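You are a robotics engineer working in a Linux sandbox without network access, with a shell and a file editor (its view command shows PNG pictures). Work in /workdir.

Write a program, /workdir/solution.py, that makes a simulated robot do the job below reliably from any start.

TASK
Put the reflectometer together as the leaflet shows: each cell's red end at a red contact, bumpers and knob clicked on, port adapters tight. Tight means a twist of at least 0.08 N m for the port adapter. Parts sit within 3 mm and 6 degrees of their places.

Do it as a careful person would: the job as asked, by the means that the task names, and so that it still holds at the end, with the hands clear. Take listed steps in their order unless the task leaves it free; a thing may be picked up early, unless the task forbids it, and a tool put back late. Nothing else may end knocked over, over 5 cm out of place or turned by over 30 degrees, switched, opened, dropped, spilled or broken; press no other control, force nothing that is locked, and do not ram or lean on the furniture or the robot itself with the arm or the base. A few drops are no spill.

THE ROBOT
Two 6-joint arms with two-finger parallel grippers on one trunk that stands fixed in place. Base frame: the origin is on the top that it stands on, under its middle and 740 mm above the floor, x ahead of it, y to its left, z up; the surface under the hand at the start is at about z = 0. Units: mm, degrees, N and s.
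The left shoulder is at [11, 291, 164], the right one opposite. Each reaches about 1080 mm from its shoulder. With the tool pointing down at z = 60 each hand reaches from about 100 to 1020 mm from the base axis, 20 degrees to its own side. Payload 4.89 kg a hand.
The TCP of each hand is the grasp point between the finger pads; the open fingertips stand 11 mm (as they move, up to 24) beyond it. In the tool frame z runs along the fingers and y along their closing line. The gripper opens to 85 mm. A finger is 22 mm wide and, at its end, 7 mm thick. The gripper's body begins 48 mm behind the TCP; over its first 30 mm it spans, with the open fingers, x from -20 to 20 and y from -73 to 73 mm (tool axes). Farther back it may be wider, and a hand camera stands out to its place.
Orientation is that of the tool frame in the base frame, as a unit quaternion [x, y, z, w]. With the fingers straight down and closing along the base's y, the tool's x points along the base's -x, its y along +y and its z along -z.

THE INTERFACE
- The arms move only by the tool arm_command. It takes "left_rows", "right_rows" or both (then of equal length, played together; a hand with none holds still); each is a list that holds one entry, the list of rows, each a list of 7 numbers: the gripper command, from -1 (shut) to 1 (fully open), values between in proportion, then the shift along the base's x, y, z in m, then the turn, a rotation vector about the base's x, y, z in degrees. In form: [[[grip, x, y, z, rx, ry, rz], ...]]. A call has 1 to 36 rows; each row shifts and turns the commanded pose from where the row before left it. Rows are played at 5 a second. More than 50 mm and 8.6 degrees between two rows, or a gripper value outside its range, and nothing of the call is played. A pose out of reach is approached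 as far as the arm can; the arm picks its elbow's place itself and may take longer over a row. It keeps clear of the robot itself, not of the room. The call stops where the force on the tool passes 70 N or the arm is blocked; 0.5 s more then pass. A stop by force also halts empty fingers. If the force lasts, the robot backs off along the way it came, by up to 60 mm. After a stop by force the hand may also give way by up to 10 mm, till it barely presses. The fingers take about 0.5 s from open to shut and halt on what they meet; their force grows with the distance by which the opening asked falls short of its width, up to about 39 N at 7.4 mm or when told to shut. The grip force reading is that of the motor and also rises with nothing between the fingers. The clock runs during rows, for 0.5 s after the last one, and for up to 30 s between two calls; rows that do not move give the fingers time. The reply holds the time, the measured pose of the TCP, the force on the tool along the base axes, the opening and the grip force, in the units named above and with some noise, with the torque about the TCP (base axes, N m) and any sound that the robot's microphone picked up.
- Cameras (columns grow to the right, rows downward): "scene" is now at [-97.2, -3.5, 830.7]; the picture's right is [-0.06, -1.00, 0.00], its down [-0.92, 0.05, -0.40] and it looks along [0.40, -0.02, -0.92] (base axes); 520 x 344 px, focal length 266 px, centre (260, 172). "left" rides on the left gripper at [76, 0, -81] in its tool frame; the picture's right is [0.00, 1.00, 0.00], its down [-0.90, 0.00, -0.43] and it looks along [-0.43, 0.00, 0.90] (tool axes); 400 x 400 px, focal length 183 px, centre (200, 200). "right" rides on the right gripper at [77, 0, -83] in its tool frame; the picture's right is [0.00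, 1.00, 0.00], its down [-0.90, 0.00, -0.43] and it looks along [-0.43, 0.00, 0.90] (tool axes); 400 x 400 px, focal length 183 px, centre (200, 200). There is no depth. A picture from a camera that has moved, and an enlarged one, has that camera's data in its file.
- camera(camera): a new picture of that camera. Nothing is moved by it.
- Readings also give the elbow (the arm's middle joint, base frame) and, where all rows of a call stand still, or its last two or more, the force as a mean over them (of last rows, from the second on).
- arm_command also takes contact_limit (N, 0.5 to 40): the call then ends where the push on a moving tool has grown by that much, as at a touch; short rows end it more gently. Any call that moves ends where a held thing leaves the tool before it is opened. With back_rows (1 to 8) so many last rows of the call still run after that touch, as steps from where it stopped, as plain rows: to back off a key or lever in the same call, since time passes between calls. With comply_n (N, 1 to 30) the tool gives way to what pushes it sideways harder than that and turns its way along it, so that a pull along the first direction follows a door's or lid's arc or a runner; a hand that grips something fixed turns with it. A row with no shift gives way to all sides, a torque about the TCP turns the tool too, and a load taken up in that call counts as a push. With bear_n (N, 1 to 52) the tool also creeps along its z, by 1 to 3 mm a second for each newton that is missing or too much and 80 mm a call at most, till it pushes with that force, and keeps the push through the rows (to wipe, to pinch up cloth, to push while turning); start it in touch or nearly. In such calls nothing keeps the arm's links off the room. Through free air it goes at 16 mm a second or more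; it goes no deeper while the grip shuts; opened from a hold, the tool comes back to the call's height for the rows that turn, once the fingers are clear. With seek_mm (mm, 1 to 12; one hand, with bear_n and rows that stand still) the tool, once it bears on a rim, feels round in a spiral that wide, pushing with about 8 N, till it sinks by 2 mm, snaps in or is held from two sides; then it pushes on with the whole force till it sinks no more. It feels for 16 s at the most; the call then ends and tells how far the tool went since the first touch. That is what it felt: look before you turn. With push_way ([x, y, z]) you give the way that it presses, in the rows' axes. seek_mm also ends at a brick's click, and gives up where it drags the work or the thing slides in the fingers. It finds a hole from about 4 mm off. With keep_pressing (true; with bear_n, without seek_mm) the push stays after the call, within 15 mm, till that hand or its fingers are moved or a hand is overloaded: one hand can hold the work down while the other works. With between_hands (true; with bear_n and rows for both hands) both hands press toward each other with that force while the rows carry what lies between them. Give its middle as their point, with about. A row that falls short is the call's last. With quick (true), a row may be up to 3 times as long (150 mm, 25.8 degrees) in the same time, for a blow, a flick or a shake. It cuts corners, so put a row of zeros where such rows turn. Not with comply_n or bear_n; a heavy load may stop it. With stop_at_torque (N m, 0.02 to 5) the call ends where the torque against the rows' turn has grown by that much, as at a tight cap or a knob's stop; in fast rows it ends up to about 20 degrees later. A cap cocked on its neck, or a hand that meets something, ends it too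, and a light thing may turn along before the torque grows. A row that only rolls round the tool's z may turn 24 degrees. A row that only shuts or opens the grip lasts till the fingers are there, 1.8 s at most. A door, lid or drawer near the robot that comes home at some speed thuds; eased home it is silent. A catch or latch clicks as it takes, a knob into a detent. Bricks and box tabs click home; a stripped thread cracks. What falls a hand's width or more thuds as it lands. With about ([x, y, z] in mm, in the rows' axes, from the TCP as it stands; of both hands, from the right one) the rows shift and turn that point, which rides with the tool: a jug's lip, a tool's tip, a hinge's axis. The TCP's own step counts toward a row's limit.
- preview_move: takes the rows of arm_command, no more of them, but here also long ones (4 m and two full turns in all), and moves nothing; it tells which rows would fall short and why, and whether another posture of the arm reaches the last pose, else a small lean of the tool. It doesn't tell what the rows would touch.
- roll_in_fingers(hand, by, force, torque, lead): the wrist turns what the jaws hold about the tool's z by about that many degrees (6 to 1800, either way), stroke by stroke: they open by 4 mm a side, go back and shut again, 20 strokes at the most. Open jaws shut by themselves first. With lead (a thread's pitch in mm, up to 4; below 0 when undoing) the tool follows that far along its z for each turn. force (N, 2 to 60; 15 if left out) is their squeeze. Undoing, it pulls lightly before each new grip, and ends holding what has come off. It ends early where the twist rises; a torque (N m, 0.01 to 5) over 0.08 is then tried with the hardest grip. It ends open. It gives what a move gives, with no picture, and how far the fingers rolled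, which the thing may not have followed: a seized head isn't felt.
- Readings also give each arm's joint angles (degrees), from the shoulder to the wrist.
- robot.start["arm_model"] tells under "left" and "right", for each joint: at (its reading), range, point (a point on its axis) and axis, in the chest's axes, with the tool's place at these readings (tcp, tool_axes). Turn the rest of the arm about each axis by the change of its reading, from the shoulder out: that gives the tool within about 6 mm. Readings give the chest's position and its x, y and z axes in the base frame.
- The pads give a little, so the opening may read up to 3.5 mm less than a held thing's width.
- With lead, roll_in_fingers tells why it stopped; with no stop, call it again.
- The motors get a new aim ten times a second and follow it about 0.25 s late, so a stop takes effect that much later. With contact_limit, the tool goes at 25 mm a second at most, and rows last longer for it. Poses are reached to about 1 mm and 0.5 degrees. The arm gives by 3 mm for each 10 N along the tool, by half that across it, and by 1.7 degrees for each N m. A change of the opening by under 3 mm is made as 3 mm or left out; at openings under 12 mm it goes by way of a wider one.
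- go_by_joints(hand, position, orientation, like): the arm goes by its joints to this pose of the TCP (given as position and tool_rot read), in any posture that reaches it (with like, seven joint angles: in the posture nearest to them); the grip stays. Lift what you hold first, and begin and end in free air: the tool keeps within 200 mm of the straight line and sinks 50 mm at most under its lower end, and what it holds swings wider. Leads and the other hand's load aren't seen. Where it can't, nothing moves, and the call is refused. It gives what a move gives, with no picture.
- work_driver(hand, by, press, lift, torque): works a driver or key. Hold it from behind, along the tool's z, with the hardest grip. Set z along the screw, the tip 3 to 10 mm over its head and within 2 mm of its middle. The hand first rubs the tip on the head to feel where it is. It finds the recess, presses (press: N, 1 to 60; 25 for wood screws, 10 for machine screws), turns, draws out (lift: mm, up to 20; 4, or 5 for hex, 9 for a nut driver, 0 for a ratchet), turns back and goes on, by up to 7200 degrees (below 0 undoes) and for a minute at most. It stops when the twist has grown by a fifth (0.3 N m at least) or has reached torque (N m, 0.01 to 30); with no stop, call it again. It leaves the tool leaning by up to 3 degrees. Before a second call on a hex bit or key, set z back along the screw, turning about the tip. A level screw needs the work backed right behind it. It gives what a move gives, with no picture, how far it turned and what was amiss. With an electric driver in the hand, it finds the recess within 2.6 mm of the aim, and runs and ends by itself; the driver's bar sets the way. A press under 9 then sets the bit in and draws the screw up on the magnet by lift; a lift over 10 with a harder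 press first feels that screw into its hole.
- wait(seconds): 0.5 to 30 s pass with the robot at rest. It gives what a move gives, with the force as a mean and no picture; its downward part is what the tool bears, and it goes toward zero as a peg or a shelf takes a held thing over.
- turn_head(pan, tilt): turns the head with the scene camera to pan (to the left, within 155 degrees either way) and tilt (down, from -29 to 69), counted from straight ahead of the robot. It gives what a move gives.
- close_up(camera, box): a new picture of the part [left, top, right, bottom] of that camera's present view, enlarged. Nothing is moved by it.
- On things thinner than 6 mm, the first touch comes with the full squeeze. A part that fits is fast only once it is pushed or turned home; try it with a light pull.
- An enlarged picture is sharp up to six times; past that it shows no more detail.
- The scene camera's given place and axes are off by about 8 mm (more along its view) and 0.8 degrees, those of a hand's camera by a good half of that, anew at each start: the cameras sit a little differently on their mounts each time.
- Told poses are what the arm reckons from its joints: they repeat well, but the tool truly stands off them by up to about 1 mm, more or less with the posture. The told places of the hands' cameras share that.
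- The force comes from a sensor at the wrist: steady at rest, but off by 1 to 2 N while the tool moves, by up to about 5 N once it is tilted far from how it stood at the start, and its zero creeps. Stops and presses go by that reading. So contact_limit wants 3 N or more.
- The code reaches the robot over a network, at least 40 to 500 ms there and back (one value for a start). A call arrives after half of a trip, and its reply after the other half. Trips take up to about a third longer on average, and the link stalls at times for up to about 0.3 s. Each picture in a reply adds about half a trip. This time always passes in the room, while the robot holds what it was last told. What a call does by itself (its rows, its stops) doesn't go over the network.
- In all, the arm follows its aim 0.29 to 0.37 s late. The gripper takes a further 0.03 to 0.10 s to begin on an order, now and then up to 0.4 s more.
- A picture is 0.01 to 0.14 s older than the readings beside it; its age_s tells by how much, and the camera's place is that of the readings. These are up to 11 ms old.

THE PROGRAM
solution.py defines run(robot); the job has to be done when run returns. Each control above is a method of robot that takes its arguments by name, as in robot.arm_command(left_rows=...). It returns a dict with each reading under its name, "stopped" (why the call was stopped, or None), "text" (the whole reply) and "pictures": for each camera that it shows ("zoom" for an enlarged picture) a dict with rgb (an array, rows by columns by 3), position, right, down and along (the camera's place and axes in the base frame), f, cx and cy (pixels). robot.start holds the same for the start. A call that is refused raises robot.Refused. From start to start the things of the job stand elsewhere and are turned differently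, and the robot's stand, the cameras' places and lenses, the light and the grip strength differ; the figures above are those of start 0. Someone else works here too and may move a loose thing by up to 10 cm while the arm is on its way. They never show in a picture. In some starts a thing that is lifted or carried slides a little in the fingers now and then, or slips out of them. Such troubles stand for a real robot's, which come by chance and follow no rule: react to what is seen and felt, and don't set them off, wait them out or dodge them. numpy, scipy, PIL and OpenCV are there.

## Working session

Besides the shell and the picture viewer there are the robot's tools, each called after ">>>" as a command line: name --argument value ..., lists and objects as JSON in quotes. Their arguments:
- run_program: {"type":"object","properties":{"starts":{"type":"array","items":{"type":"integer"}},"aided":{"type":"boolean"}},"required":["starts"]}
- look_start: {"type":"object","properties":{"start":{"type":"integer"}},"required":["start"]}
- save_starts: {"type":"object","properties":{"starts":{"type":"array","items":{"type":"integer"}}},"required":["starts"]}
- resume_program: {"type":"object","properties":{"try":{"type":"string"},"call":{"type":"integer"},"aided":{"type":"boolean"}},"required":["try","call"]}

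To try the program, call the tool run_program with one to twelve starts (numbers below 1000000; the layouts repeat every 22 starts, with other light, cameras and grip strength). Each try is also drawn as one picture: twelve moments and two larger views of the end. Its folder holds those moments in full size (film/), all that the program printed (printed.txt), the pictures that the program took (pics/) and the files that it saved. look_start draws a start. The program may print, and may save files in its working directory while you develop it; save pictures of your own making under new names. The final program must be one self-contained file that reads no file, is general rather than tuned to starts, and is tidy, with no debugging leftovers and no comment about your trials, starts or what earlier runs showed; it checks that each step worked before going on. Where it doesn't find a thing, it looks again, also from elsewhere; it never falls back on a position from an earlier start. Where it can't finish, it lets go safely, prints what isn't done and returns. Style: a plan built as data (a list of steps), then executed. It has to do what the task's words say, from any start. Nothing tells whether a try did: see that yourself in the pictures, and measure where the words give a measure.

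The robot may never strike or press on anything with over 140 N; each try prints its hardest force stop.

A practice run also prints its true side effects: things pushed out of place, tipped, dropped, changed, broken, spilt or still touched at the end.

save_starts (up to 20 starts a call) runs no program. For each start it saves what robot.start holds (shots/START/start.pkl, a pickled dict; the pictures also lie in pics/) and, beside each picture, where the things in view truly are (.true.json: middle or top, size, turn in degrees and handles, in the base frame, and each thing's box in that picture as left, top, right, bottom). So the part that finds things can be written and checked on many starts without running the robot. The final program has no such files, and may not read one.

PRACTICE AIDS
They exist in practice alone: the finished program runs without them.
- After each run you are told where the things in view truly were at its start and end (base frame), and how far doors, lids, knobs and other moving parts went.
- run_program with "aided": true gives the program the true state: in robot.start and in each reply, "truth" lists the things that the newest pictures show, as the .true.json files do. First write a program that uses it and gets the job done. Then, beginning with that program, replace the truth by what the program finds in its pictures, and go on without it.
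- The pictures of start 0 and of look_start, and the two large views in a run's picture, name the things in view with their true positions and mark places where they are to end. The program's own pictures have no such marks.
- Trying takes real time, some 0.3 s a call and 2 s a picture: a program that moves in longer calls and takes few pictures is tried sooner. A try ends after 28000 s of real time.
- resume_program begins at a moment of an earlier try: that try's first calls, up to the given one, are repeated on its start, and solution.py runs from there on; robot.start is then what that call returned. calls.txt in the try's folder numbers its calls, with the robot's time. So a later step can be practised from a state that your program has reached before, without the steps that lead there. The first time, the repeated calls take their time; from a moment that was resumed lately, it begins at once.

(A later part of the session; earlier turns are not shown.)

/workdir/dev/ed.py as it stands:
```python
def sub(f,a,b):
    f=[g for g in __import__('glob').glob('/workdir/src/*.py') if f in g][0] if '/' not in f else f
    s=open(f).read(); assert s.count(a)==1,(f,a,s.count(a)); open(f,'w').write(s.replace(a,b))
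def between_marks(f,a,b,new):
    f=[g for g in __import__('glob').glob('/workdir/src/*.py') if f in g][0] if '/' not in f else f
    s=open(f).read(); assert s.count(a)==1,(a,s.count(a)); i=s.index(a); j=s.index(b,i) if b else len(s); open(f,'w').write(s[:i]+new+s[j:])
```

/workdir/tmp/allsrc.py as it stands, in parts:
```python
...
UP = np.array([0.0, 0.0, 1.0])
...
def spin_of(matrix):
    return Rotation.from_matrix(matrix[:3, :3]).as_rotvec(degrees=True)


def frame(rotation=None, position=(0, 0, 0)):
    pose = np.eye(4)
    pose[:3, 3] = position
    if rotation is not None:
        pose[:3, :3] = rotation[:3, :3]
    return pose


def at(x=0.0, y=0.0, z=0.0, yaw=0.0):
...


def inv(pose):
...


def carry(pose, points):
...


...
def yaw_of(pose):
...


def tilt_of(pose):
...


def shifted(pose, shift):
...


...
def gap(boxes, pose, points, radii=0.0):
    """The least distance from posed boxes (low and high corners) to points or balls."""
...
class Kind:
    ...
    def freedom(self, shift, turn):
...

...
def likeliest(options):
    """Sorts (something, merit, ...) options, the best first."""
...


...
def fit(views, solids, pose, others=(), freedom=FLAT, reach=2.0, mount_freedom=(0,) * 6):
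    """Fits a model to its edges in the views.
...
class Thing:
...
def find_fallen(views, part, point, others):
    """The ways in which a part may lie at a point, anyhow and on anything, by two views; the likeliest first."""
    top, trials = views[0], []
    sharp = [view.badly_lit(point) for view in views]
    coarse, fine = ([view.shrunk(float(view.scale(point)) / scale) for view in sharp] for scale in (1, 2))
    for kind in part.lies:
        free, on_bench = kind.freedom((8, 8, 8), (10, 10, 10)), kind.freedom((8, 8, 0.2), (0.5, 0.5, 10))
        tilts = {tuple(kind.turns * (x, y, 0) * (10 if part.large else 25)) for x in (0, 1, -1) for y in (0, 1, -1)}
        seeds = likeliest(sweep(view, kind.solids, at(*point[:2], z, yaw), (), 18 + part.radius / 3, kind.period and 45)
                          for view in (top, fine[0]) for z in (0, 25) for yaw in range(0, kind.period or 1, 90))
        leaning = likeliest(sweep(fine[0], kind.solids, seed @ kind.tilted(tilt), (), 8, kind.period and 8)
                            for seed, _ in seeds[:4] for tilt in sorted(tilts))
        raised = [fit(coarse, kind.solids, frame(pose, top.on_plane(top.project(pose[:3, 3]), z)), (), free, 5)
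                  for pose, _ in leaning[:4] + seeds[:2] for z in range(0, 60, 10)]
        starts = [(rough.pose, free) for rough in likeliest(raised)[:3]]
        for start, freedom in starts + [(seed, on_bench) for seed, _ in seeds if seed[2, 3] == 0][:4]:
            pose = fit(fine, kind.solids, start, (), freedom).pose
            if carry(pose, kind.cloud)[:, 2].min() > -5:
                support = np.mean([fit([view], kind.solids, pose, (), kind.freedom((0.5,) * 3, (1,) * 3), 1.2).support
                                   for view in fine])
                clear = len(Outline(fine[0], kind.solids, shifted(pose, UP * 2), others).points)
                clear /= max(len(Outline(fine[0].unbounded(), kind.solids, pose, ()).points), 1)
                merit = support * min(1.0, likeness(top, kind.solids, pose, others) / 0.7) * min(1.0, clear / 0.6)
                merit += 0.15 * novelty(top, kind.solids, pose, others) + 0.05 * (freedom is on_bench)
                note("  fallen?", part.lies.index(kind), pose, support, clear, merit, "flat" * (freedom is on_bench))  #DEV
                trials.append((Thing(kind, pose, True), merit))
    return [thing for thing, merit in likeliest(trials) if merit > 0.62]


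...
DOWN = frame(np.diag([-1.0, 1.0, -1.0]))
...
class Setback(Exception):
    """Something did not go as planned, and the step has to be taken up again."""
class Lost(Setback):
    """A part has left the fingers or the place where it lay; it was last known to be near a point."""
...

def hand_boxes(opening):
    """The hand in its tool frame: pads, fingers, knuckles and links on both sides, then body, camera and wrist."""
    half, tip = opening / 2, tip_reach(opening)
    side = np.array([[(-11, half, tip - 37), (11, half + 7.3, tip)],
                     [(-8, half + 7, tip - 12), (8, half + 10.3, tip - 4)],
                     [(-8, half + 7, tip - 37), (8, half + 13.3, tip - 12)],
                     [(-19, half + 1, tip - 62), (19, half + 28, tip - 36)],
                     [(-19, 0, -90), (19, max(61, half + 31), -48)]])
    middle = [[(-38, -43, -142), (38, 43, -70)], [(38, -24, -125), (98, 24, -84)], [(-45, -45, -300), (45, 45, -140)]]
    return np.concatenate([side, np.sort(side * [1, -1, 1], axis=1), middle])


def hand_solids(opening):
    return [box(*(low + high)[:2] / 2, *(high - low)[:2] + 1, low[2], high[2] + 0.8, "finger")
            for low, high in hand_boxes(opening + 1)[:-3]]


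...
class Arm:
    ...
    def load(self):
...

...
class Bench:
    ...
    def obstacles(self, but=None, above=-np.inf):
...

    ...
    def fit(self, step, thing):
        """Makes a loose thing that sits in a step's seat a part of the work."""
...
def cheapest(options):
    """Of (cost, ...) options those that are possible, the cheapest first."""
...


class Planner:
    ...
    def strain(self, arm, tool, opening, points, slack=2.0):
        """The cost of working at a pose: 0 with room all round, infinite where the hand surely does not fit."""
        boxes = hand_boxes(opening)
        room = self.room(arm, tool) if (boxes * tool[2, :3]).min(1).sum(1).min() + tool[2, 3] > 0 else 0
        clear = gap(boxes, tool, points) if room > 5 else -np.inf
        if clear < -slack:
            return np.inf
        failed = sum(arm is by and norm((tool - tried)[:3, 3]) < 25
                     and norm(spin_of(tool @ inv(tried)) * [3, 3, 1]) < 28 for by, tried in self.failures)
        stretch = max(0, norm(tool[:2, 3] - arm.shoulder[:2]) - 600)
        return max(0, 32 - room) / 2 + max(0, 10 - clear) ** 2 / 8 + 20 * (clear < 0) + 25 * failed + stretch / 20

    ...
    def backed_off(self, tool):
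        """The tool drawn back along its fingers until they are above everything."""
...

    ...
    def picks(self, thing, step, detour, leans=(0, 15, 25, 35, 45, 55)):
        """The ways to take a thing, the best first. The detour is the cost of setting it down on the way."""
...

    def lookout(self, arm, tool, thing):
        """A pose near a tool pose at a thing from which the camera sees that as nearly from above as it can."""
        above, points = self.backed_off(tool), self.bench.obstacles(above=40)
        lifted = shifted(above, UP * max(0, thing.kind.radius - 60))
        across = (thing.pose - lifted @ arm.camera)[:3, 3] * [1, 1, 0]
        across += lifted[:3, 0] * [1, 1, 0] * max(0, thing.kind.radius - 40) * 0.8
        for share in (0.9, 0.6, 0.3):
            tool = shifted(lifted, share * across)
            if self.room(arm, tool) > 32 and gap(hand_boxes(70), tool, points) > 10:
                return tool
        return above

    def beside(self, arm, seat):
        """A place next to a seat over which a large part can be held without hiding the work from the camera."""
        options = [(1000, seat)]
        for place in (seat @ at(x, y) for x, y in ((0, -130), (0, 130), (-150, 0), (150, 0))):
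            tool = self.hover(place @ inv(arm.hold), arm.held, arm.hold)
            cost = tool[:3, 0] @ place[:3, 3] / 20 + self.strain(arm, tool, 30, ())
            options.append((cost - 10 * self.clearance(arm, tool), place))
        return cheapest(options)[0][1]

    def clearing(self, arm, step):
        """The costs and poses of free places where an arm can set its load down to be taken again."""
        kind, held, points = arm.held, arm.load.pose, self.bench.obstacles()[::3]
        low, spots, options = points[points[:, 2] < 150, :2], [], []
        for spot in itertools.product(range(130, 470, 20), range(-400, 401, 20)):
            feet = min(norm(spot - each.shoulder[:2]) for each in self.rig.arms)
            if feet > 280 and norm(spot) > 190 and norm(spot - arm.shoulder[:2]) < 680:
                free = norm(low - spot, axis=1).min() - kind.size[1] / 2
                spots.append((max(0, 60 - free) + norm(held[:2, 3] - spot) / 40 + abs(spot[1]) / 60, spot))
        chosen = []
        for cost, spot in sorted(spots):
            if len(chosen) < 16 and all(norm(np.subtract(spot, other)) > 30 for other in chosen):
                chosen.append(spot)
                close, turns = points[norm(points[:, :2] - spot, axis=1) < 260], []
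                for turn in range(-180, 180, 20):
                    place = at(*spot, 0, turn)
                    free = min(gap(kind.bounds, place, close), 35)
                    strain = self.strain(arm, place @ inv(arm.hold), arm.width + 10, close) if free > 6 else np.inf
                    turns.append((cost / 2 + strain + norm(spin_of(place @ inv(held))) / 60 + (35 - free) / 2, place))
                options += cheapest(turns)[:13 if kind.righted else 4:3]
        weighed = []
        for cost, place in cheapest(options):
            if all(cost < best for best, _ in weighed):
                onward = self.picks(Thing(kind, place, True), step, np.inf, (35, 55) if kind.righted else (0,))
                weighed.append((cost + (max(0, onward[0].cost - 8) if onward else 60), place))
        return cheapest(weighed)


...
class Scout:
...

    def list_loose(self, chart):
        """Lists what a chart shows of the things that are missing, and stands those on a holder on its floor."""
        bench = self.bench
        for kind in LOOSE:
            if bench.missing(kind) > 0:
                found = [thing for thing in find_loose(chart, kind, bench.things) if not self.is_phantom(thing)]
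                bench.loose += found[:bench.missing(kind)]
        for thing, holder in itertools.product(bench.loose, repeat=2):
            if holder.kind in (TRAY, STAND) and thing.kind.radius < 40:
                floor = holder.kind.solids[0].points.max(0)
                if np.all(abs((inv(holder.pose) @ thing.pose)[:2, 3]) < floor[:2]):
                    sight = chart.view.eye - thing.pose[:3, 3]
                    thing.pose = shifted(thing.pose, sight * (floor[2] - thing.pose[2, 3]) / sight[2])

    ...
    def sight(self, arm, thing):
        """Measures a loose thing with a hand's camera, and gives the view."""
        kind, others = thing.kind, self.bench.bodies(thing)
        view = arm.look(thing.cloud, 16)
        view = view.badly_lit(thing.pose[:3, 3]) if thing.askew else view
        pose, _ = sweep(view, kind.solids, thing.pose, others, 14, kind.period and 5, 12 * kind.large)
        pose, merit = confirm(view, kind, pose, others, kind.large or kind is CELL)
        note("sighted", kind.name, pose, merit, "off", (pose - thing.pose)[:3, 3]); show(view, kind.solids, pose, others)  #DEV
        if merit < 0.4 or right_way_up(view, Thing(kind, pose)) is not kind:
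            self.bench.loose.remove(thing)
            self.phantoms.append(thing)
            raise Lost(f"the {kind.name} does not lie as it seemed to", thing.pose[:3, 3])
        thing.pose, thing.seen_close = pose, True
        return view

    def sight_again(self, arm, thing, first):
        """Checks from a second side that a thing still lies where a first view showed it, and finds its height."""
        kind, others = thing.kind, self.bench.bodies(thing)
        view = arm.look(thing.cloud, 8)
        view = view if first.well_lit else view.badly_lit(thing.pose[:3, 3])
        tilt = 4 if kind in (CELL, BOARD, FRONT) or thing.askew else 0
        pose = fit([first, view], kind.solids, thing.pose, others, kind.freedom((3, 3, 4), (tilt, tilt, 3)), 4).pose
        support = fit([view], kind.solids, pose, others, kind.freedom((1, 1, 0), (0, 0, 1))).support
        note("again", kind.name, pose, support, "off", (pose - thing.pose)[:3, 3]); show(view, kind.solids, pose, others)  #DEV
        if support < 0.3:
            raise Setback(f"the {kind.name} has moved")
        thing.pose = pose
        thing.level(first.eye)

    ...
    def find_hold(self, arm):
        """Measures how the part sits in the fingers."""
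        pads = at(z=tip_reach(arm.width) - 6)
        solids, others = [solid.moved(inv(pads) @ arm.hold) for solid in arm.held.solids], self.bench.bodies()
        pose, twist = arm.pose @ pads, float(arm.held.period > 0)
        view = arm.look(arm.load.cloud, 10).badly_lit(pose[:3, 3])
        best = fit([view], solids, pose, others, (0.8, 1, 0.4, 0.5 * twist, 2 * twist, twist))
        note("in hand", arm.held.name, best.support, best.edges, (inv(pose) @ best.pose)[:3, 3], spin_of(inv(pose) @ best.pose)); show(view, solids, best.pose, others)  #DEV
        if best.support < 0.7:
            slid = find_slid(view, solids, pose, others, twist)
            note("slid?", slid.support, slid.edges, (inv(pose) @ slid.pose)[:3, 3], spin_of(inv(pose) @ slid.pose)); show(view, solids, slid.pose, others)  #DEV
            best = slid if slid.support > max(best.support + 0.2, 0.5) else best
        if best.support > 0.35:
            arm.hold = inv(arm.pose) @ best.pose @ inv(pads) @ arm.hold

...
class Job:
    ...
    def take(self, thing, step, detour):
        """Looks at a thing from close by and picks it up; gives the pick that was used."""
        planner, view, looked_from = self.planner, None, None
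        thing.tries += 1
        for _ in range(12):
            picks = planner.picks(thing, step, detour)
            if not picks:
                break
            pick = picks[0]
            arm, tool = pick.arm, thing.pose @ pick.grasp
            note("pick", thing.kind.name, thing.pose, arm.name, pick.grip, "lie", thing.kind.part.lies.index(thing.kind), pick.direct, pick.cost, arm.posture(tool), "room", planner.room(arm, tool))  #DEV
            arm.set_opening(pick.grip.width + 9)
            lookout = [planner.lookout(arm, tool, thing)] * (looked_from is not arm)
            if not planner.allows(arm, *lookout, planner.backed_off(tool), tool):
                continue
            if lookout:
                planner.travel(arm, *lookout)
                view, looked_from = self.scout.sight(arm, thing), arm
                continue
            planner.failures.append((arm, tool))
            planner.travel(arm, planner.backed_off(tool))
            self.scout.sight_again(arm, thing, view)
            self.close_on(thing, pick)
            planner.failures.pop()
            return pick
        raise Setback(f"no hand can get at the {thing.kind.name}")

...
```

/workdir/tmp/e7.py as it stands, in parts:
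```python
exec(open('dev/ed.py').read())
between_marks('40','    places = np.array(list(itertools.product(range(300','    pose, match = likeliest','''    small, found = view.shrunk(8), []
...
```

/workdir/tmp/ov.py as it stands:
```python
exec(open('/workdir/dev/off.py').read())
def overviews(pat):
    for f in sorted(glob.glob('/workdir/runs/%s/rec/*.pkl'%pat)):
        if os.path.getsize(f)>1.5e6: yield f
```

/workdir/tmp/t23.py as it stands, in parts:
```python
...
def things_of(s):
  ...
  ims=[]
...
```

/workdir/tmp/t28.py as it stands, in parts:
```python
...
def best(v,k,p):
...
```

```bash
cd /workdir && cat tmp/t29.py; echo ------; cat tmp/t27.py; echo -----; cat tmp/t25.py; ls runs | tail -30; cat dl; cat st
```

```text
exec(open('tmp/t27.py').read().split("def do(")[0])
def do(c):
    v,d=load('%s/rec/%s.pkl'%c); k=KINDS[d['held']]; w=min((g.width for g in k.grips),key=lambda w:abs(w-d['opening']))
    pads=at(z=tip_reach(w)-6); sol=[s.moved(inv(pads)@d['hold']) for s in k.solids]; o=state_bodies(d['state']); pose=d['tool']@pads; tw=float(k.period>0)
    b=v.badly_lit(pose[:3,3]); f=fit([b],sol,pose,o,(0.8,1,.4,.5*tw,2*tw,tw)); s=find_slid(b,sol,pose,o,tw)
    L=open(c[0]+'/log.txt').read().split('fit/'+c[1])[-1]; L=L.split('\n===')[0]
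    out=re.findall(r'\n((?:proud|sought) .*)',L)[:2]
    P=lambda r:((r.pose@inv(pads)@d['hold'])-(d['tool']@d['hold']))[:3,3]
    old=[x for x in OLD if x[0]==c][0][4]; oldw=((d['tool']@d['hold']@old)-(d['tool']@d['hold']))[:3,3]
    return s.support-f.support,'%s:%s %-7s %.2f %.2f used %s plain %s slid %s %s'%(c[0][-2:],c[1],k.name[:7],f.support,s.support,np.round(oldw,1),np.round(P(f)[:2],1),np.round(P(s),1),' '.join(out).replace('True','').replace('proud','p'))
OLD=pickle.load(open('tmp/hold_old.pkl','rb'))
with mp.Pool(2) as P: R=P.map(do,cases())
for g,s in sorted(R,reverse=True):
    if g>.09 or 'sought' in s: print(re.sub(' +',' ',s))
------
"""find_hold regression: t27.py out.pkl"""
exec(open('tmp/t23.py').read().split("if __name__")[0])
import multiprocessing as mp, collections
class A: pass
def cases():
    out=[]
    for r in sorted(glob.glob('runs/025_*')):
        L=open(r+'/log.txt').read().splitlines(); first=True
        for i,l in enumerate(L):
            if l.startswith('pick'): first='lie 0' in l
            if l.startswith('in hand') and first: out.append((r,re.search(r'fit/(\d+)',L[i+1])[1])); first=False
    return out
def do(c):
    global note
    notes=[]; note=lambda *a: notes.append(a)
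    v,d=load('%s/rec/%s.pkl'%c)
    arm=A(); arm.held=KINDS[d['held']]; arm.width=min((g.width for g in arm.held.grips),key=lambda w:abs(w-d['opening']))
    arm.hold=d['hold']; arm.pose=d['tool']; arm.load=Thing(arm.held,arm.pose@arm.hold); arm.look=lambda *a:v
    sc=A(); sc.bench=A(); sc.bench.bodies=lambda:state_bodies(d['state'])
    Scout.find_hold(sc,arm)
    return c,arm.held.name,notes[0][2],notes[-1][1] if len(notes)>1 else 0,inv(d['hold'])@arm.hold
if __name__=='__main__':
    with mp.Pool(2) as P: R=P.map(do,cases())
    pickle.dump(R,open(sys.argv[1],'wb'))
    S=collections.defaultdict(list)
    for x in R: S[x[1]].append(x[2])
    for k,v in S.items(): print('%-16s'%k,np.sort(v)[:7],'med %.2f'%np.median(v))
    if len(sys.argv)>2:
        D=collections.defaultdict(list)
        for a,b in zip(pickle.load(open(sys.argv[2],'rb')),R):
            ch=inv(a[4])@b[4]; D[a[1]].append(norm(ch[:2,3]))
            if norm(ch[:3,3])>1.0 or norm(spin_of(ch))>2: print(a[0][0][5:],a[0][1],a[1],'old %.2f %.2f'%a[2:4],_fmt(a[4]),'new %.2f %.2f'%b[2:4],_fmt(b[4]))
        print({k:round(np.median(v),2) for k,v in D.items()})
-----
"""replays examinations offline: t25.py runglob [name regex] [verbose]"""
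exec(open('tmp/t23.py').read().split("if __name__")[0])
import multiprocessing as mp, time
def cases(pattern):
    out=[]
    for r in sorted(sum((glob.glob('runs/%s*'%p) for p in pattern.split(',')),[])):
        if not os.path.exists(r+'/log.txt'): continue
        L=open(r+'/log.txt').read().splitlines(); recs=sorted(int(os.path.basename(f)[:4]) for f in glob.glob(r+'/rec/*.pkl'))
        name='cell'; n=0
        for i,l in enumerate(L):
            m=re.match(r'(?:=== step \d+|pick|DROPPED) ([a-z ]+?) (call|<|\d)',l)
            if m: name=m[1]
            m=re.match(r'\s+#(\d+)',l)
            if m: n=int(m[1])
            if 'fallen?' in l and 'fallen?' not in L[i-1]:
                b=min(x for x in recs if x>n); a=max(x for x in recs if x<b)
                j=i
                while j<len(L) and re.match(r'\s*(fallen|mark)',L[j]): j+=1
                out.append((r,a,b,name,L[j][:70] if j<len(L) and L[j].startswith('examined') else ''))
    return out
def do(c):
    global note
    r,a,b,name,was=c; log=[]
    note=lambda *x: log.append(x)
    (v1,d1),(v2,d2)=load(r+'/rec/%04d.pkl'%a),load(r+'/rec/%04d.pkl'%b)
    T=d2['tool']; p=T[:3,3]+T[:3,2]*(10-T[2,3])/T[2,2]
    bench=Bench([]); bench.leaflet,bench.work,*bench.loose=things_of(d2['state'])
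    t=time.process_time(); part=KINDS[name]
    found=[x for x in find_fallen([v1,v2],part,p,bench.bodies()) if bench.could_lie(x)]
    rows=sorted([x for x in log if 'fallen' in x[0] and bench.could_lie(Thing(part.lies[x[1]],x[2]))],key=lambda x:-x[5])
    s='%s:%d %-8s %s %.0fs '%(r[5:].replace('_start','s'),a,name[:8],'OK' if found else '--',time.process_time()-t)
    if rows:
        x=rows[0]; s+='%d <%.0f %.0f %.1f y%.0f t%.0f> '%(x[1],*x[2][:3,3],yaw_of(x[2]),tilt_of(x[2]))+' '.join(_fmt(y) for y in x[3:])
        o=[y for y in rows if y[1]!=x[1] or norm((y[2]-x[2])[:3,3])>4 or abs(wrap(yaw_of(y[2])-yaw_of(x[2]),part.lies[x[1]].period or 1))>15]
        if o: s+=' next %d %.2f'%(o[0][1],o[0][5])
    return s+(' WAS'+was.split(name)[1][:3] if was else '')
if __name__=='__main__':
    C=[c for c in cases(sys.argv[1]) if re.search(sys.argv[2] if len(sys.argv)>2 else '',c[3]+':%d'%c[1]) and not('025_start39' in c[0] and c[1]>645)]
    with mp.Pool(2) as P:
        for s in P.imap(do,C): print(s)
021_start29
021_start31
022_start10
022_start11
022_start12
022_start13
023_start10
023_start13
023_start14
023_start15
023_start16
023_start17
023_start18
023_start19
023_start20
023_start21
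024_start16
025_start22
025_start23
025_start25
025_start27
025_start28
025_start30
025_start39
025_start42
025_start46
025_start48
025_start51
025_start53
026_start42
#!/bin/bash
# dl run : compact drop log
python3 - "$@" <<'P'
import sys,re,glob
f=glob.glob('/workdir/runs/%s*/log.txt'%sys.argv[1])[0]
L=open(f).read().splitlines(); best=None; out=[]
for i,l in enumerate(L):
    s=l.strip()
    if s.startswith('fallen?'):
        m=float(s.split('>')[1].split()[2])
        if best is None or m>best[0]: best=(m,s)
        continue
    if best and not s.startswith('mark'):
        if not s.startswith('examined'): out.append('  none, best '+best[1])
        else: s+=' m%.2f'%best[0]
        best=None
    if s.startswith('pick'): s=re.sub(r' \[.*','',s); s=re.sub(r'<.*>','',s)
    if re.match('sighted|again',s): s=re.sub(r' off.*','',s)
    if s.startswith('in hand'): s=re.sub(r' \[.*','',s)
    if s.startswith('spots'): s='spots %d'%s.count('[')
    if re.match('DROPPED|RECOVERED|GAVE|NOT F|SETBACK|examined|sighted|again|set down|spots|in hand|pick|proud|sought|inspect|===|pressed',s) and 'on purpose' not in s:
        if i+1<len(L) and 'shown' in L[i+1]: s+=' @'+L[i+1].split('/')[-1]
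        s=re.sub(r'port adapter|\w+ key cap|jog knob|corner bumper|\w+ module','',s) if not re.match('DROP|===|SETB',s) else s
        s=re.sub(r'(?<=[ <yt])(-?\d+\.\d)\d(?=[^<]*>)',r'\1',s)
        if s.startswith('pick') and out and out[-1].startswith('sighted') or not s.startswith('pick'): out.append(s)
print(' | '.join(out).replace('| DROPPED','\nDROPPED').replace('| ===','\n===').replace('  ',' '))
P
#!/bin/bash
# st run step [n] : condensed log of a step, with picture numbers
d=$(ls -d /workdir/runs/$1 | head -1)
if [ $2 = 1 ]; then r="1,/=== step 2 /p"; else r="/=== step $2 /,/=== step $(($2+1)) /p"; fi
sed -n "$r" $d/log.txt | grep -v 'candidate\|preview every' | sed -e ':a;N;$!ba;s/\n *shown fit\// @/g' | sed -e 's/ the force on the tool changed by as much as was asked.*got/ TOUCH/; s/; the commanded pose is now the measured one//; s/stopped in row/row/; s/(\(left\|right\) hand)://' -e "s/{'contact_limit': \([0-9.]*\)}/lim\1/; s/, / /g; s/ Tz [-0-9.]*//; s#/[0-9]* \([lr]\) # \1#; s/^ *//" | grep -E -v "${X:-^$}" | cut -c1-${W:-170} | head -${3:-60}
```

```bash
cd /workdir && cat tmp/t23.py | head -40; time python3 tmp/t29.py
```

```text
exec(open('dev/off.py').read())
def things_of(s):
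    fitted=[(KINDS[n],p) for n,p in s['fitted']]
    work=Thing(Kind('work',[so.moved(p) for k,p in fitted for so in k.solids],'orange',360),s['work'])
    return [Thing(LEAFLET,s['leaflet']),work]+[Thing(KINDS[n],p) for n,p,c in s['loose']]
if __name__=='__main__':
  ims=[]
  for n,pt in (('0508',(447,-224)),('0567',(448,-207)),('0604',(448,-207))):
    v,d=load('runs/025_start39/rec/%s.pkl'%n)
    ch=Chart(v,np.add(pt,[[-200],[200]]))
    print(ch.strangers(ADAPTER,things_of(d['state'])))
    ims.append(np.clip(ch.rgb,0,255).astype(np.uint8))
    ims.append(np.uint8(np.stack(ch.masks('pale'),-1)*255))
  save(ims,4)
28:0259 red key 0.24 0.85 used [-1.9 -0.5 1.3] plain [-0.4 -0.1] slid [-1.9 -0.4 1.1] p 0.79 [0.10 0.11]
23:0242 blue ke 0.21 0.80 used [ 1.7 -0.6 5.2] plain [-0.7 -0.3] slid [-1.4 -0.3 2.5] p 9.58 [0.38 -0.19] sought 2.58 [3.08 -1.29]
46:0442 corner 0.32 0.84 used [-1.6 -2.3 -6.6] plain [0.5 0.4] slid [-1.2 -1.9 -5.4] p 6.94 [0.01 0.24] sought -2.66 [-1.49 -1.46]
22:0451 corner 0.42 0.87 used [ 0.8 -2.7 -5.2] plain [-0.2 0.5] slid [ 0.2 -1.7 -3.9] p -0.50 [0.35 -0.39]
28:0111 cell 0.59 0.99 used [ 0.4 -0.2 -3.4] plain [-0.4 0.4] slid [ 0.4 -0.2 -3.5] p -0.06 [0.46 0.09]
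30:0203 red key 0.18 0.57 used [-1.9 -0.5 5.3] plain [0.4 0.1] slid [-3.2 -1.2 6.5] p 9.51 [-0.11 0.29] sought 2.71 [-3.61 -1.01]
51:0137 detecto 0.51 0.88 used [-0.4 -0.5 -3.5] plain [0.2 1.4] slid [-0.4 -0.2 -3.1] p -0.17 [0.25 -0.02]
51:0390 corner 0.61 0.92 used [-1. 0.8 0.2] plain [-0.7 0.8] slid [-1.7 2.1 -1.5] p 0.62 [0.26 -0.08]
27:0387 corner 0.59 0.89 used [ 1.1 -1.4 -4.2] plain [-0.5 0.6] slid [ 1.5 -1.9 -4.4] p 11.06 [-0.30 0.31] sought 2.36 [-1.20 1.31]
42:0358 corner 0.60 0.87 used [0.7 0.8 0.1] plain [0.4 0.6] slid [ 1.9 2.3 -1.8] p -0.03 [0.69 0.06]
51:0360 corner 0.67 0.91 used [ 0.5 -0.3 0. ] plain [-0.1 -0.2] slid [ 2.2 -2.4 -3.1] p 0.20 [0.29 -0.03]
30:0448 corner 0.63 0.85 used [ 0.5 -0.5 -0.1] plain [ 0.5 -0.4] slid [-1.2 -1.6 -2.8] p 0.19 [-0.03 -0.02]
39:0394 corner 0.68 0.90 used [-0.6 0.6 0. ] plain [-0.5 0.4] slid [-1.7 1.5 -1.9] p 0.34 [-0.20 0.08]
25:0213 red key 0.66 0.88 used [-0.8 -0.7 -0.2] plain [-0.6 -0.6] slid [ 1.4 0.4 -2.9] p 7.05 [-0.09 -0.10] sought 1.65 [-4.49 -1.20]
27:0445 corner 0.63 0.84 used [ 0.2 -0.7 -0.1] plain [ 0. -0.6] slid [ 1.8 1.9 -4.1] p 10.92 [-0.41 -0.30] sought 2.42 [-1.21 -1.40]
28:0504 corner 0.62 0.82 used [ 0.6 0. -0. ] plain [ 0.5 -0.1] slid [ 1.7 0.6 -1.4] p 0.33 [0.33 0.34]
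30:0392 corner 0.66 0.86 used [-0.7 0.2 0. ] plain [-0.4 0.3] slid [-1.8 2. -2.8] p 7.41 [-0.19 -0.20] sought 0.31 [-1.69 -1.00]
30:0421 corner 0.68 0.88 used [1.3 0.3 0.1] plain [0.7 0.6] slid [ 2.3 1.8 -1.8] p 0.15 [0.47 -0.06]
28:0421 corner 0.74 0.94 used [ 0.7 -0.5 0.1] plain [ 0.6 -0.2] slid [ 2.5 -1.8 -2.4] p 0.49 [0.19 0.41]
23:0427 corner 0.63 0.82 used [-0.2 -0.4 0. ] plain [-0.2 -0.3] slid [-1.3 -0.9 -1.4] p 0.88 [-0.03 -0.24]
51:0418 corner 0.63 0.82 used [-0.3 0.5 -0. ] plain [-0.4 0.4] slid [ 0.3 1.5 -1.5] p -0.13 [0.33 -0.13]
23:0455 corner 0.65 0.84 used [ 0.7 -0.4 0.1] plain [ 0.6 -0.2] slid [ 1.6 -1. -1. ] p 0.07 [0.04 -0.29]
51:0450 corner 0.64 0.83 used [ 0.3 -0.4 -0.1] plain [ 0.2 -0.4] slid [ 1.5 0.4 -1.8] p 0.45 [0.41 0.09]
53:0041 cell 0.76 0.94 used [0.1 1. 0.2] plain [0.1 1. ] slid [0.1 1.1 0.5] p -0.83 [0.09 0.17]
23:0482 corner 0.71 0.89 used [-0.1 -0.1 -0.1] plain [-0.2 -0. ] slid [ 0.7 -0.6 -1.7] p -0.15 [0.15 0.06]
23:0304 display 0.75 0.93 used [-0.2 -0.5 0.1] plain [-0.2 -0.5] slid [-0.6 -0.5 0.5] p 0.24 [0.26 0.26]
28:0282 blue ke 0.66 0.83 used [ 0.6 -0.3 -0.2] plain [ 0.6 -0.4] slid [ 0.1 -0.2 -0.3] p -0.36 [0.14 0.10]
22:0363 corner 0.72 0.88 used [-0.9 -0.5 0.1] plain [-0.7 -0.4] slid [-2.6 -1.1 -1.9] p 0.69 [-0.44 -0.04]
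48:0386 corner 0.68 0.84 used [-0.5 -0.3 0. ] plain [-0.7 0.1] slid [-1.8 -1.3 -2. ] p 0.30 [-0.36 -0.15]
25:0414 corner 0.74 0.89 used [ 0.5 -0.2 -0.1] plain [ 0.1 -0.1] slid [ 1.6 0.9 -2.1] p 10.07 [-0.42 -0.03] sought 0.47 [1.88 -1.23]
25:0355 corner 0.76 0.91 used [ 0.2 -0.4 -0.1] plain [ 0.1 -0.1] slid [ 0.9 -1.2 -1.4] p 7.38 [0.17 -0.57] sought 0.08 [0.67 -1.67]
39:0423 corner 0.76 0.90 used [-0.3 -0.1 -0.1] plain [-0.3 -0.2] slid [-1.4 0.9 -2.1] p 0.07 [0.31 -0.06]
46:0356 corner 0.76 0.90 used [ 0.2 -0.1 -0.1] plain [-0. -0.] slid [ 1.1 -1.1 -2. ] p 0.03 [0.08 -0.06]
42:0385 corner 0.71 0.85 used [0.4 0.3 0. ] plain [0.3 0.2] slid [ 1.6 1.9 -2. ] p 7.57 [0.01 -0.24] sought 0.27 [-1.19 0.06]
39:0450 corner 0.73 0.86 used [ 0.5 -0.1 -0. ] plain [0. 0.1] slid [ 1.5 1.1 -2.3] p 0.10 [0.05 0.09]
53:0564 corner 0.70 0.83 used [0.5 0.2 0. ] plain [0.4 0.1] slid [ 1.8 2.3 -3. ] p 8.21 [1.03 -0.44] sought 0.11 [1.63 -1.24]
51:0161 keypad 0.47 0.60 used [-0.7 0.5 -0.4] plain [-0.7 0.5] slid [-1.8 0.6 1.8] p 0.04 [0.26 0.43]
53:0594 corner 0.71 0.84 used [-0.1 -0.2 -0.1] plain [-0.1 -0.2] slid [-1.3 1.2 -2.2] p -0.07 [0.03 -0.05]
48:0442 corner 0.71 0.83 used [ 0.6 0.2 -0. ] plain [0.4 0.3] slid [ 1.4 -0.3 -0.8] p 0.45 [0.18 -0.20]
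23:0398 corner 0.65 0.77 used [-0.8 -1. 0.2] plain [-0.8 -0.8] slid [-2.3 -1.8 -1.8] p 0.54 [0.12 -0.21]
39:0478 corner 0.77 0.89 used [ 0.4 -0.1 -0. ] plain [0. 0.1] slid [ 1.1 0.5 -1.2] p 0.66 [0.26 0.16]
27:0415 corner 0.77 0.89 used [ 0.2 -0.1 -0.1] plain [ 0.1 -0.2] slid [ 0.9 0.9 -1.9] p 0.66 [0.04 0.14]
53:0532 corner 0.73 0.84 used [-0. -0.3 -0.1] plain [-0.1 -0.2] slid [ 0.8 0.3 -1.3] p 8.24 [0.09 0.09] sought -0.16 [-0.51 1.59]
46:0268 green k 0.61 0.72 used [0.2 1. 0.2] plain [0.2 1. ] slid [ 1.2 2.4 -1.5] p -0.09 [-0.22 0.17]
51:0088 cell 0.76 0.87 used [-0.5 0.5 -0.1] plain [-0.5 0.5] slid [-0. 0.5 -0.7] p 0.12 [-0.04 -0.05]
28:0448 corner 0.80 0.90 used [ 0.7 -0.3 0. ] plain [ 0.6 -0. ] slid [ 1.9 -1.2 -1.7] p 0.26 [0.38 0.28]
46:0384 corner 0.81 0.92 used [ 0.3 -0.5 -0. ] plain [ 0.1 -0.4] slid [ 1.2 -1. -1.4] p 7.20 [0.17 0.36] sought 0.20 [0.37 1.16]
27:0360 corner 0.83 0.94 used [ 0.5 -0.1 -0.1] plain [0.2 0. ] slid [ 1.3 -1. -1.6] p 0.18 [0.12 -0.22]
22:0135 detecto 0.90 1.00 used [-0.1 -0.5 -0.1] plain [-0.1 -0.5] slid [ 0.3 -0.8 -0.6] p 3.17 [0.41 0.07] p 3.38 [-0.19 0.77]
48:0414 corner 0.76 0.86 used [ 0.7 0.2 -0. ] plain [0.6 0.5] slid [ 1.5 -0.4 -1.3] p 0.45 [0.18 -0.11]
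53:0623 corner 0.68 0.78 used [-0.3 0.7 0.1] plain [-0.1 0.7] slid [-1.1 1.7 -1.1] p 4.75 [0.70 0.77] sought 0.35 [1.90 -0.13]
28:0475 corner 0.80 0.89 used [ 0.4 -0.2 -0.1] plain [ 0.1 -0.3] slid [ 1.4 0.7 -1.8] p 6.92 [-0.09 0.47] sought 0.02 [-1.79 -0.03]
51:0273 green k 0.67 0.76 used [ 0.5 -0.6 0. ] plain [ 0.6 -0.6] slid [ 1.2 -0.3 -1.3] p -0.36 [0.58 0.18]
30:0362 corner 0.77 0.85 used [-0.2 -0.5 -0.1] plain [-0.1 -0.4] slid [-1.3 1. -2.6] p 7.31 [0.22 0.07] sought 0.11 [-1.28 -1.13]
25:0196 red key 0.69 0.73 used [ 0.5 -0.3 -0. ] plain [ 0.5 -0.3] slid [ 0.1 -0.1 1.7] p 7.05 [-0.09 -0.10] sought 1.65 [-4.49 -1.20]
48:0544 jog kno 0.93 0.96 used [ 0.6 -0.1 0.2] plain [ 0.6 -0.1] slid [ 0.9 -0. 0.1] p 7.60 [-0.20 0.14] sought -0.60 [0.70 -0.76]
28:0618 jog kno 0.79 0.80 used [0.5 0. 0.2] plain [0.5 0. ] slid [0.3 0.1 0.5] p 7.34 [0.17 -0.14] sought -0.76 [0.47 1.46]
25:0386 corner 0.90 0.90 used [ 0.5 -0.3 -0. ] plain [ 0.4 -0.1] slid [ 0.4 -0.1 0.2] p 9.62 [0.02 0.17] sought 0.02 [1.62 0.07]
53:0270 red key 0.86 0.84 used [0. 0.7 0.2] plain [-0. 0.8] slid [-0.1 0.9 0.2] p 10.88 [-0.25 -0.02] sought 3.58 [0.05 -3.22]
real	0m48.445s
user	1m33.296s
sys	0m2.585s
```

```bash
cd /workdir && cat > tmp/e.py <<'E'
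exec(open('dev/ed.py').read())
sub('58','if best.support < 0.7:','if best.support < 0.6:')
sub('58','max(best.support + 0.2, 0.5)','max(1.47 * best.support, 0.5)')
between_marks('55','    def lookout(self','    def beside(','''    def lookout(self, arm, tool, thing):
        """A pose near a tool pose at a thing from which the camera sees that as nearly from above as it can."""
        looking = tool if (tool @ arm.camera)[2, 2] < -0.82 else at(*tool[:3, 3], yaw_of(tool)) @ DOWN
        lifted = shifted(self.backed_off(looking), UP * max(0, thing.kind.radius - 60))
        across = (thing.pose - lifted @ arm.camera)[:3, 3] + lifted[:3, 0] * max(0, thing.kind.radius - 40) * 0.8
        for share in (0.9, 0.6, 0.3):
            pose = shifted(lifted, across * [share, share, 0])
            if self.room(arm, pose) > 32 and gap(hand_boxes(70), pose, self.bench.obstacles(above=40)) > 10:
                return pose
        return self.backed_off(tool)

''')
sub('58','''        pose = fit([first, view], kind.solids, thing.pose, others, kind.freedom((3, 3, 4), (tilt, tilt, 3)), 4).pose
''','''        freedom = kind.freedom((3, 3, 4), (tilt, tilt, 3))
        pose = likeliest(fit([first, view], kind.solids, thing.pose, others, freedom, reach) for reach in (4, 1.5))[0][0]
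''')
sub('58','if merit < 0.4 or right_way_up','if merit < (0.3 if thing.askew else 0.4) or right_way_up')
sub('40','''                trials.append((Thing(kind, pose, True), merit))
    return [thing for thing, merit in likeliest(trials) if merit > 0.62]''','''                trials.append((Thing(kind, pose, True), merit - tilt_of(pose) / 300, merit))
    return [thing for thing, _, merit in likeliest(trials) if merit > 0.62]''')
sub('50','''def hand_solids(''','''def lowest_of_hand(tool, opening):
    return (hand_boxes(opening) * tool[2, :3]).min(1).sum(1).min() + tool[2, 3]


def hand_solids(''')
sub('55','''        boxes = hand_boxes(opening)
        room = self.room(arm, tool) if (boxes * tool[2, :3]).min(1).sum(1).min() + tool[2, 3] > 0 else 0
        clear = gap(boxes, tool, points) if room > 5 else -np.inf
''','''        room = self.room(arm, tool) if lowest_of_hand(tool, opening) > 0 else 0
        clear = gap(hand_boxes(opening), tool, points) if room > 5 else -np.inf
''')
sub('50','def hand_boxes(opening):','@functools.lru_cache(maxsize=64)\ndef hand_boxes(opening):')
between_marks('55','    def clearing(self',None,'''    def free_spots(self, arm, points):
        """The costs and middles of a few free patches of the bench near what an arm holds."""
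        low, spots, chosen = points[points[:, 2] < 150, :2], [], []
        for spot in np.array(list(itertools.product(range(130, 470, 20), range(-400, 401, 20)))):
            feet = min(norm(spot - each.shoulder[:2]) for each in self.rig.arms)
            if feet > 280 and norm(spot) > 190 and norm(spot - arm.shoulder[:2]) < 680:
                free = norm(low - spot, axis=1).min() - arm.held.size[1] / 2
                spots.append((max(0, 60 - free) + norm(arm.aim[:2, 3] - spot) / 40 + abs(spot[1]) / 60, spot))
        for cost, spot in cheapest(spots):
            if len(chosen) < 16 and all(norm(spot - other) > 30 for _, other in chosen):
                chosen.append((cost, spot))
        return chosen

    def clearing(self, arm, step):
        """The costs and poses of free places where an arm can set its load down to be taken again."""
        kind, held, grasp, points = arm.held, arm.load.pose, inv(arm.hold), self.bench.obstacles()[::3]
        lying = np.eye(4) if grasp[2, 2] < -0.5 else frame(DOWN @ arm.hold)
        height = max(-carry(lying, kind.cloud)[:, 2].min(), 0.5 - lowest_of_hand(lying @ grasp, arm.width + 10))
        options, weighed = [], []
        for cost, spot in self.free_spots(arm, points):
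            close, turns = points[norm(points[:, :2] - spot, axis=1) < 260], []
            for place in (at(*spot, height, turn) @ lying for turn in range(-180, 180, 20)):
                free = min(gap(kind.bounds, place, close), 35)
                strain = self.strain(arm, place @ grasp, arm.width + 10, close) if free > 6 else np.inf
                turns.append((cost / 2 + strain + norm(spin_of(place @ inv(held))) / 60 + (35 - free) / 2, place))
            options += cheapest(turns)[:13 if kind.righted else 4:3]
        for cost, place in cheapest(options):
            if all(cost < best for best, _ in weighed):
                onward = self.picks(Thing(kind, place, True), step, np.inf, (35, 55) if kind.righted else (0,))
                weighed.append((cost + (max(0, onward[0].cost - 8) if onward else 60), place))
        return cheapest(weighed)
''')
sub('60','''        raise Setback(f"no hand can get at the {thing.kind.name}")''','''        if thing.tries > 2:
            self.scout.doubt(thing)
        raise Setback(f"no hand can get at the {thing.kind.name}")''')
sub('58','''            self.bench.loose.remove(thing)
            self.phantoms.append(thing)
            raise Lost(f"the {kind.name} does not lie as it seemed to", thing.pose[:3, 3])
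''','''            self.doubt(thing)
''')
sub('58','''    def list_loose(''','''    def doubt(self, thing):
        """Strikes a thing from the list, so that it is looked for anew."""
        self.bench.loose.remove(thing)
        self.phantoms.append(thing)
        raise Lost(f"the {thing.kind.name} does not lie as it seemed to", thing.pose[:3, 3])

    def list_loose(''')
E
python3 tmp/e.py && cat tmp/t14.py | head -30
```

```text
exec(open('/workdir/tmp/ov.py').read())
src_=open('/workdir/tmp/t3.py').read()
exec(src_[src_.index('def mosaic'):src_.index('def rect')])
def allviews(first=True):
    for f in sorted(glob.glob('/workdir/runs/007_start*/shots.pkl')):
        m=mosaic(pickle.load(open(f,'rb')));v=View(m,np.eye(4)); yield f.split('/')[3],View(m,np.eye(4),white_balance(v)),None
    seen=set()
    for f in list(overviews('0[12][78]*'))+list(overviews('02[2-9]*'))+list(overviews('0[3-9]*')):
        v,d=load(f); s=d['state']; key=(f.split('/')[3].split('_')[1],len(s['fitted']),s['work'] is None)
        if key in seen: continue
        seen.add(key); v.set_mount(s['mount']); yield f[14:-4].replace('_start','s').replace('/rec/',':'),v,s
if __name__=='__main__' and sys.argv[0].endswith('t14.py'):
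  L=[]
  def note(*a): L.append(a)
  for tag,v,s in allviews():
    t=time.time(); p=find_leaflet(v); print(tag,_fmt(L[-1][1]),_fmt(L[-1][2]),_fmt(p),'%.1fs'%(time.time()-t))
```

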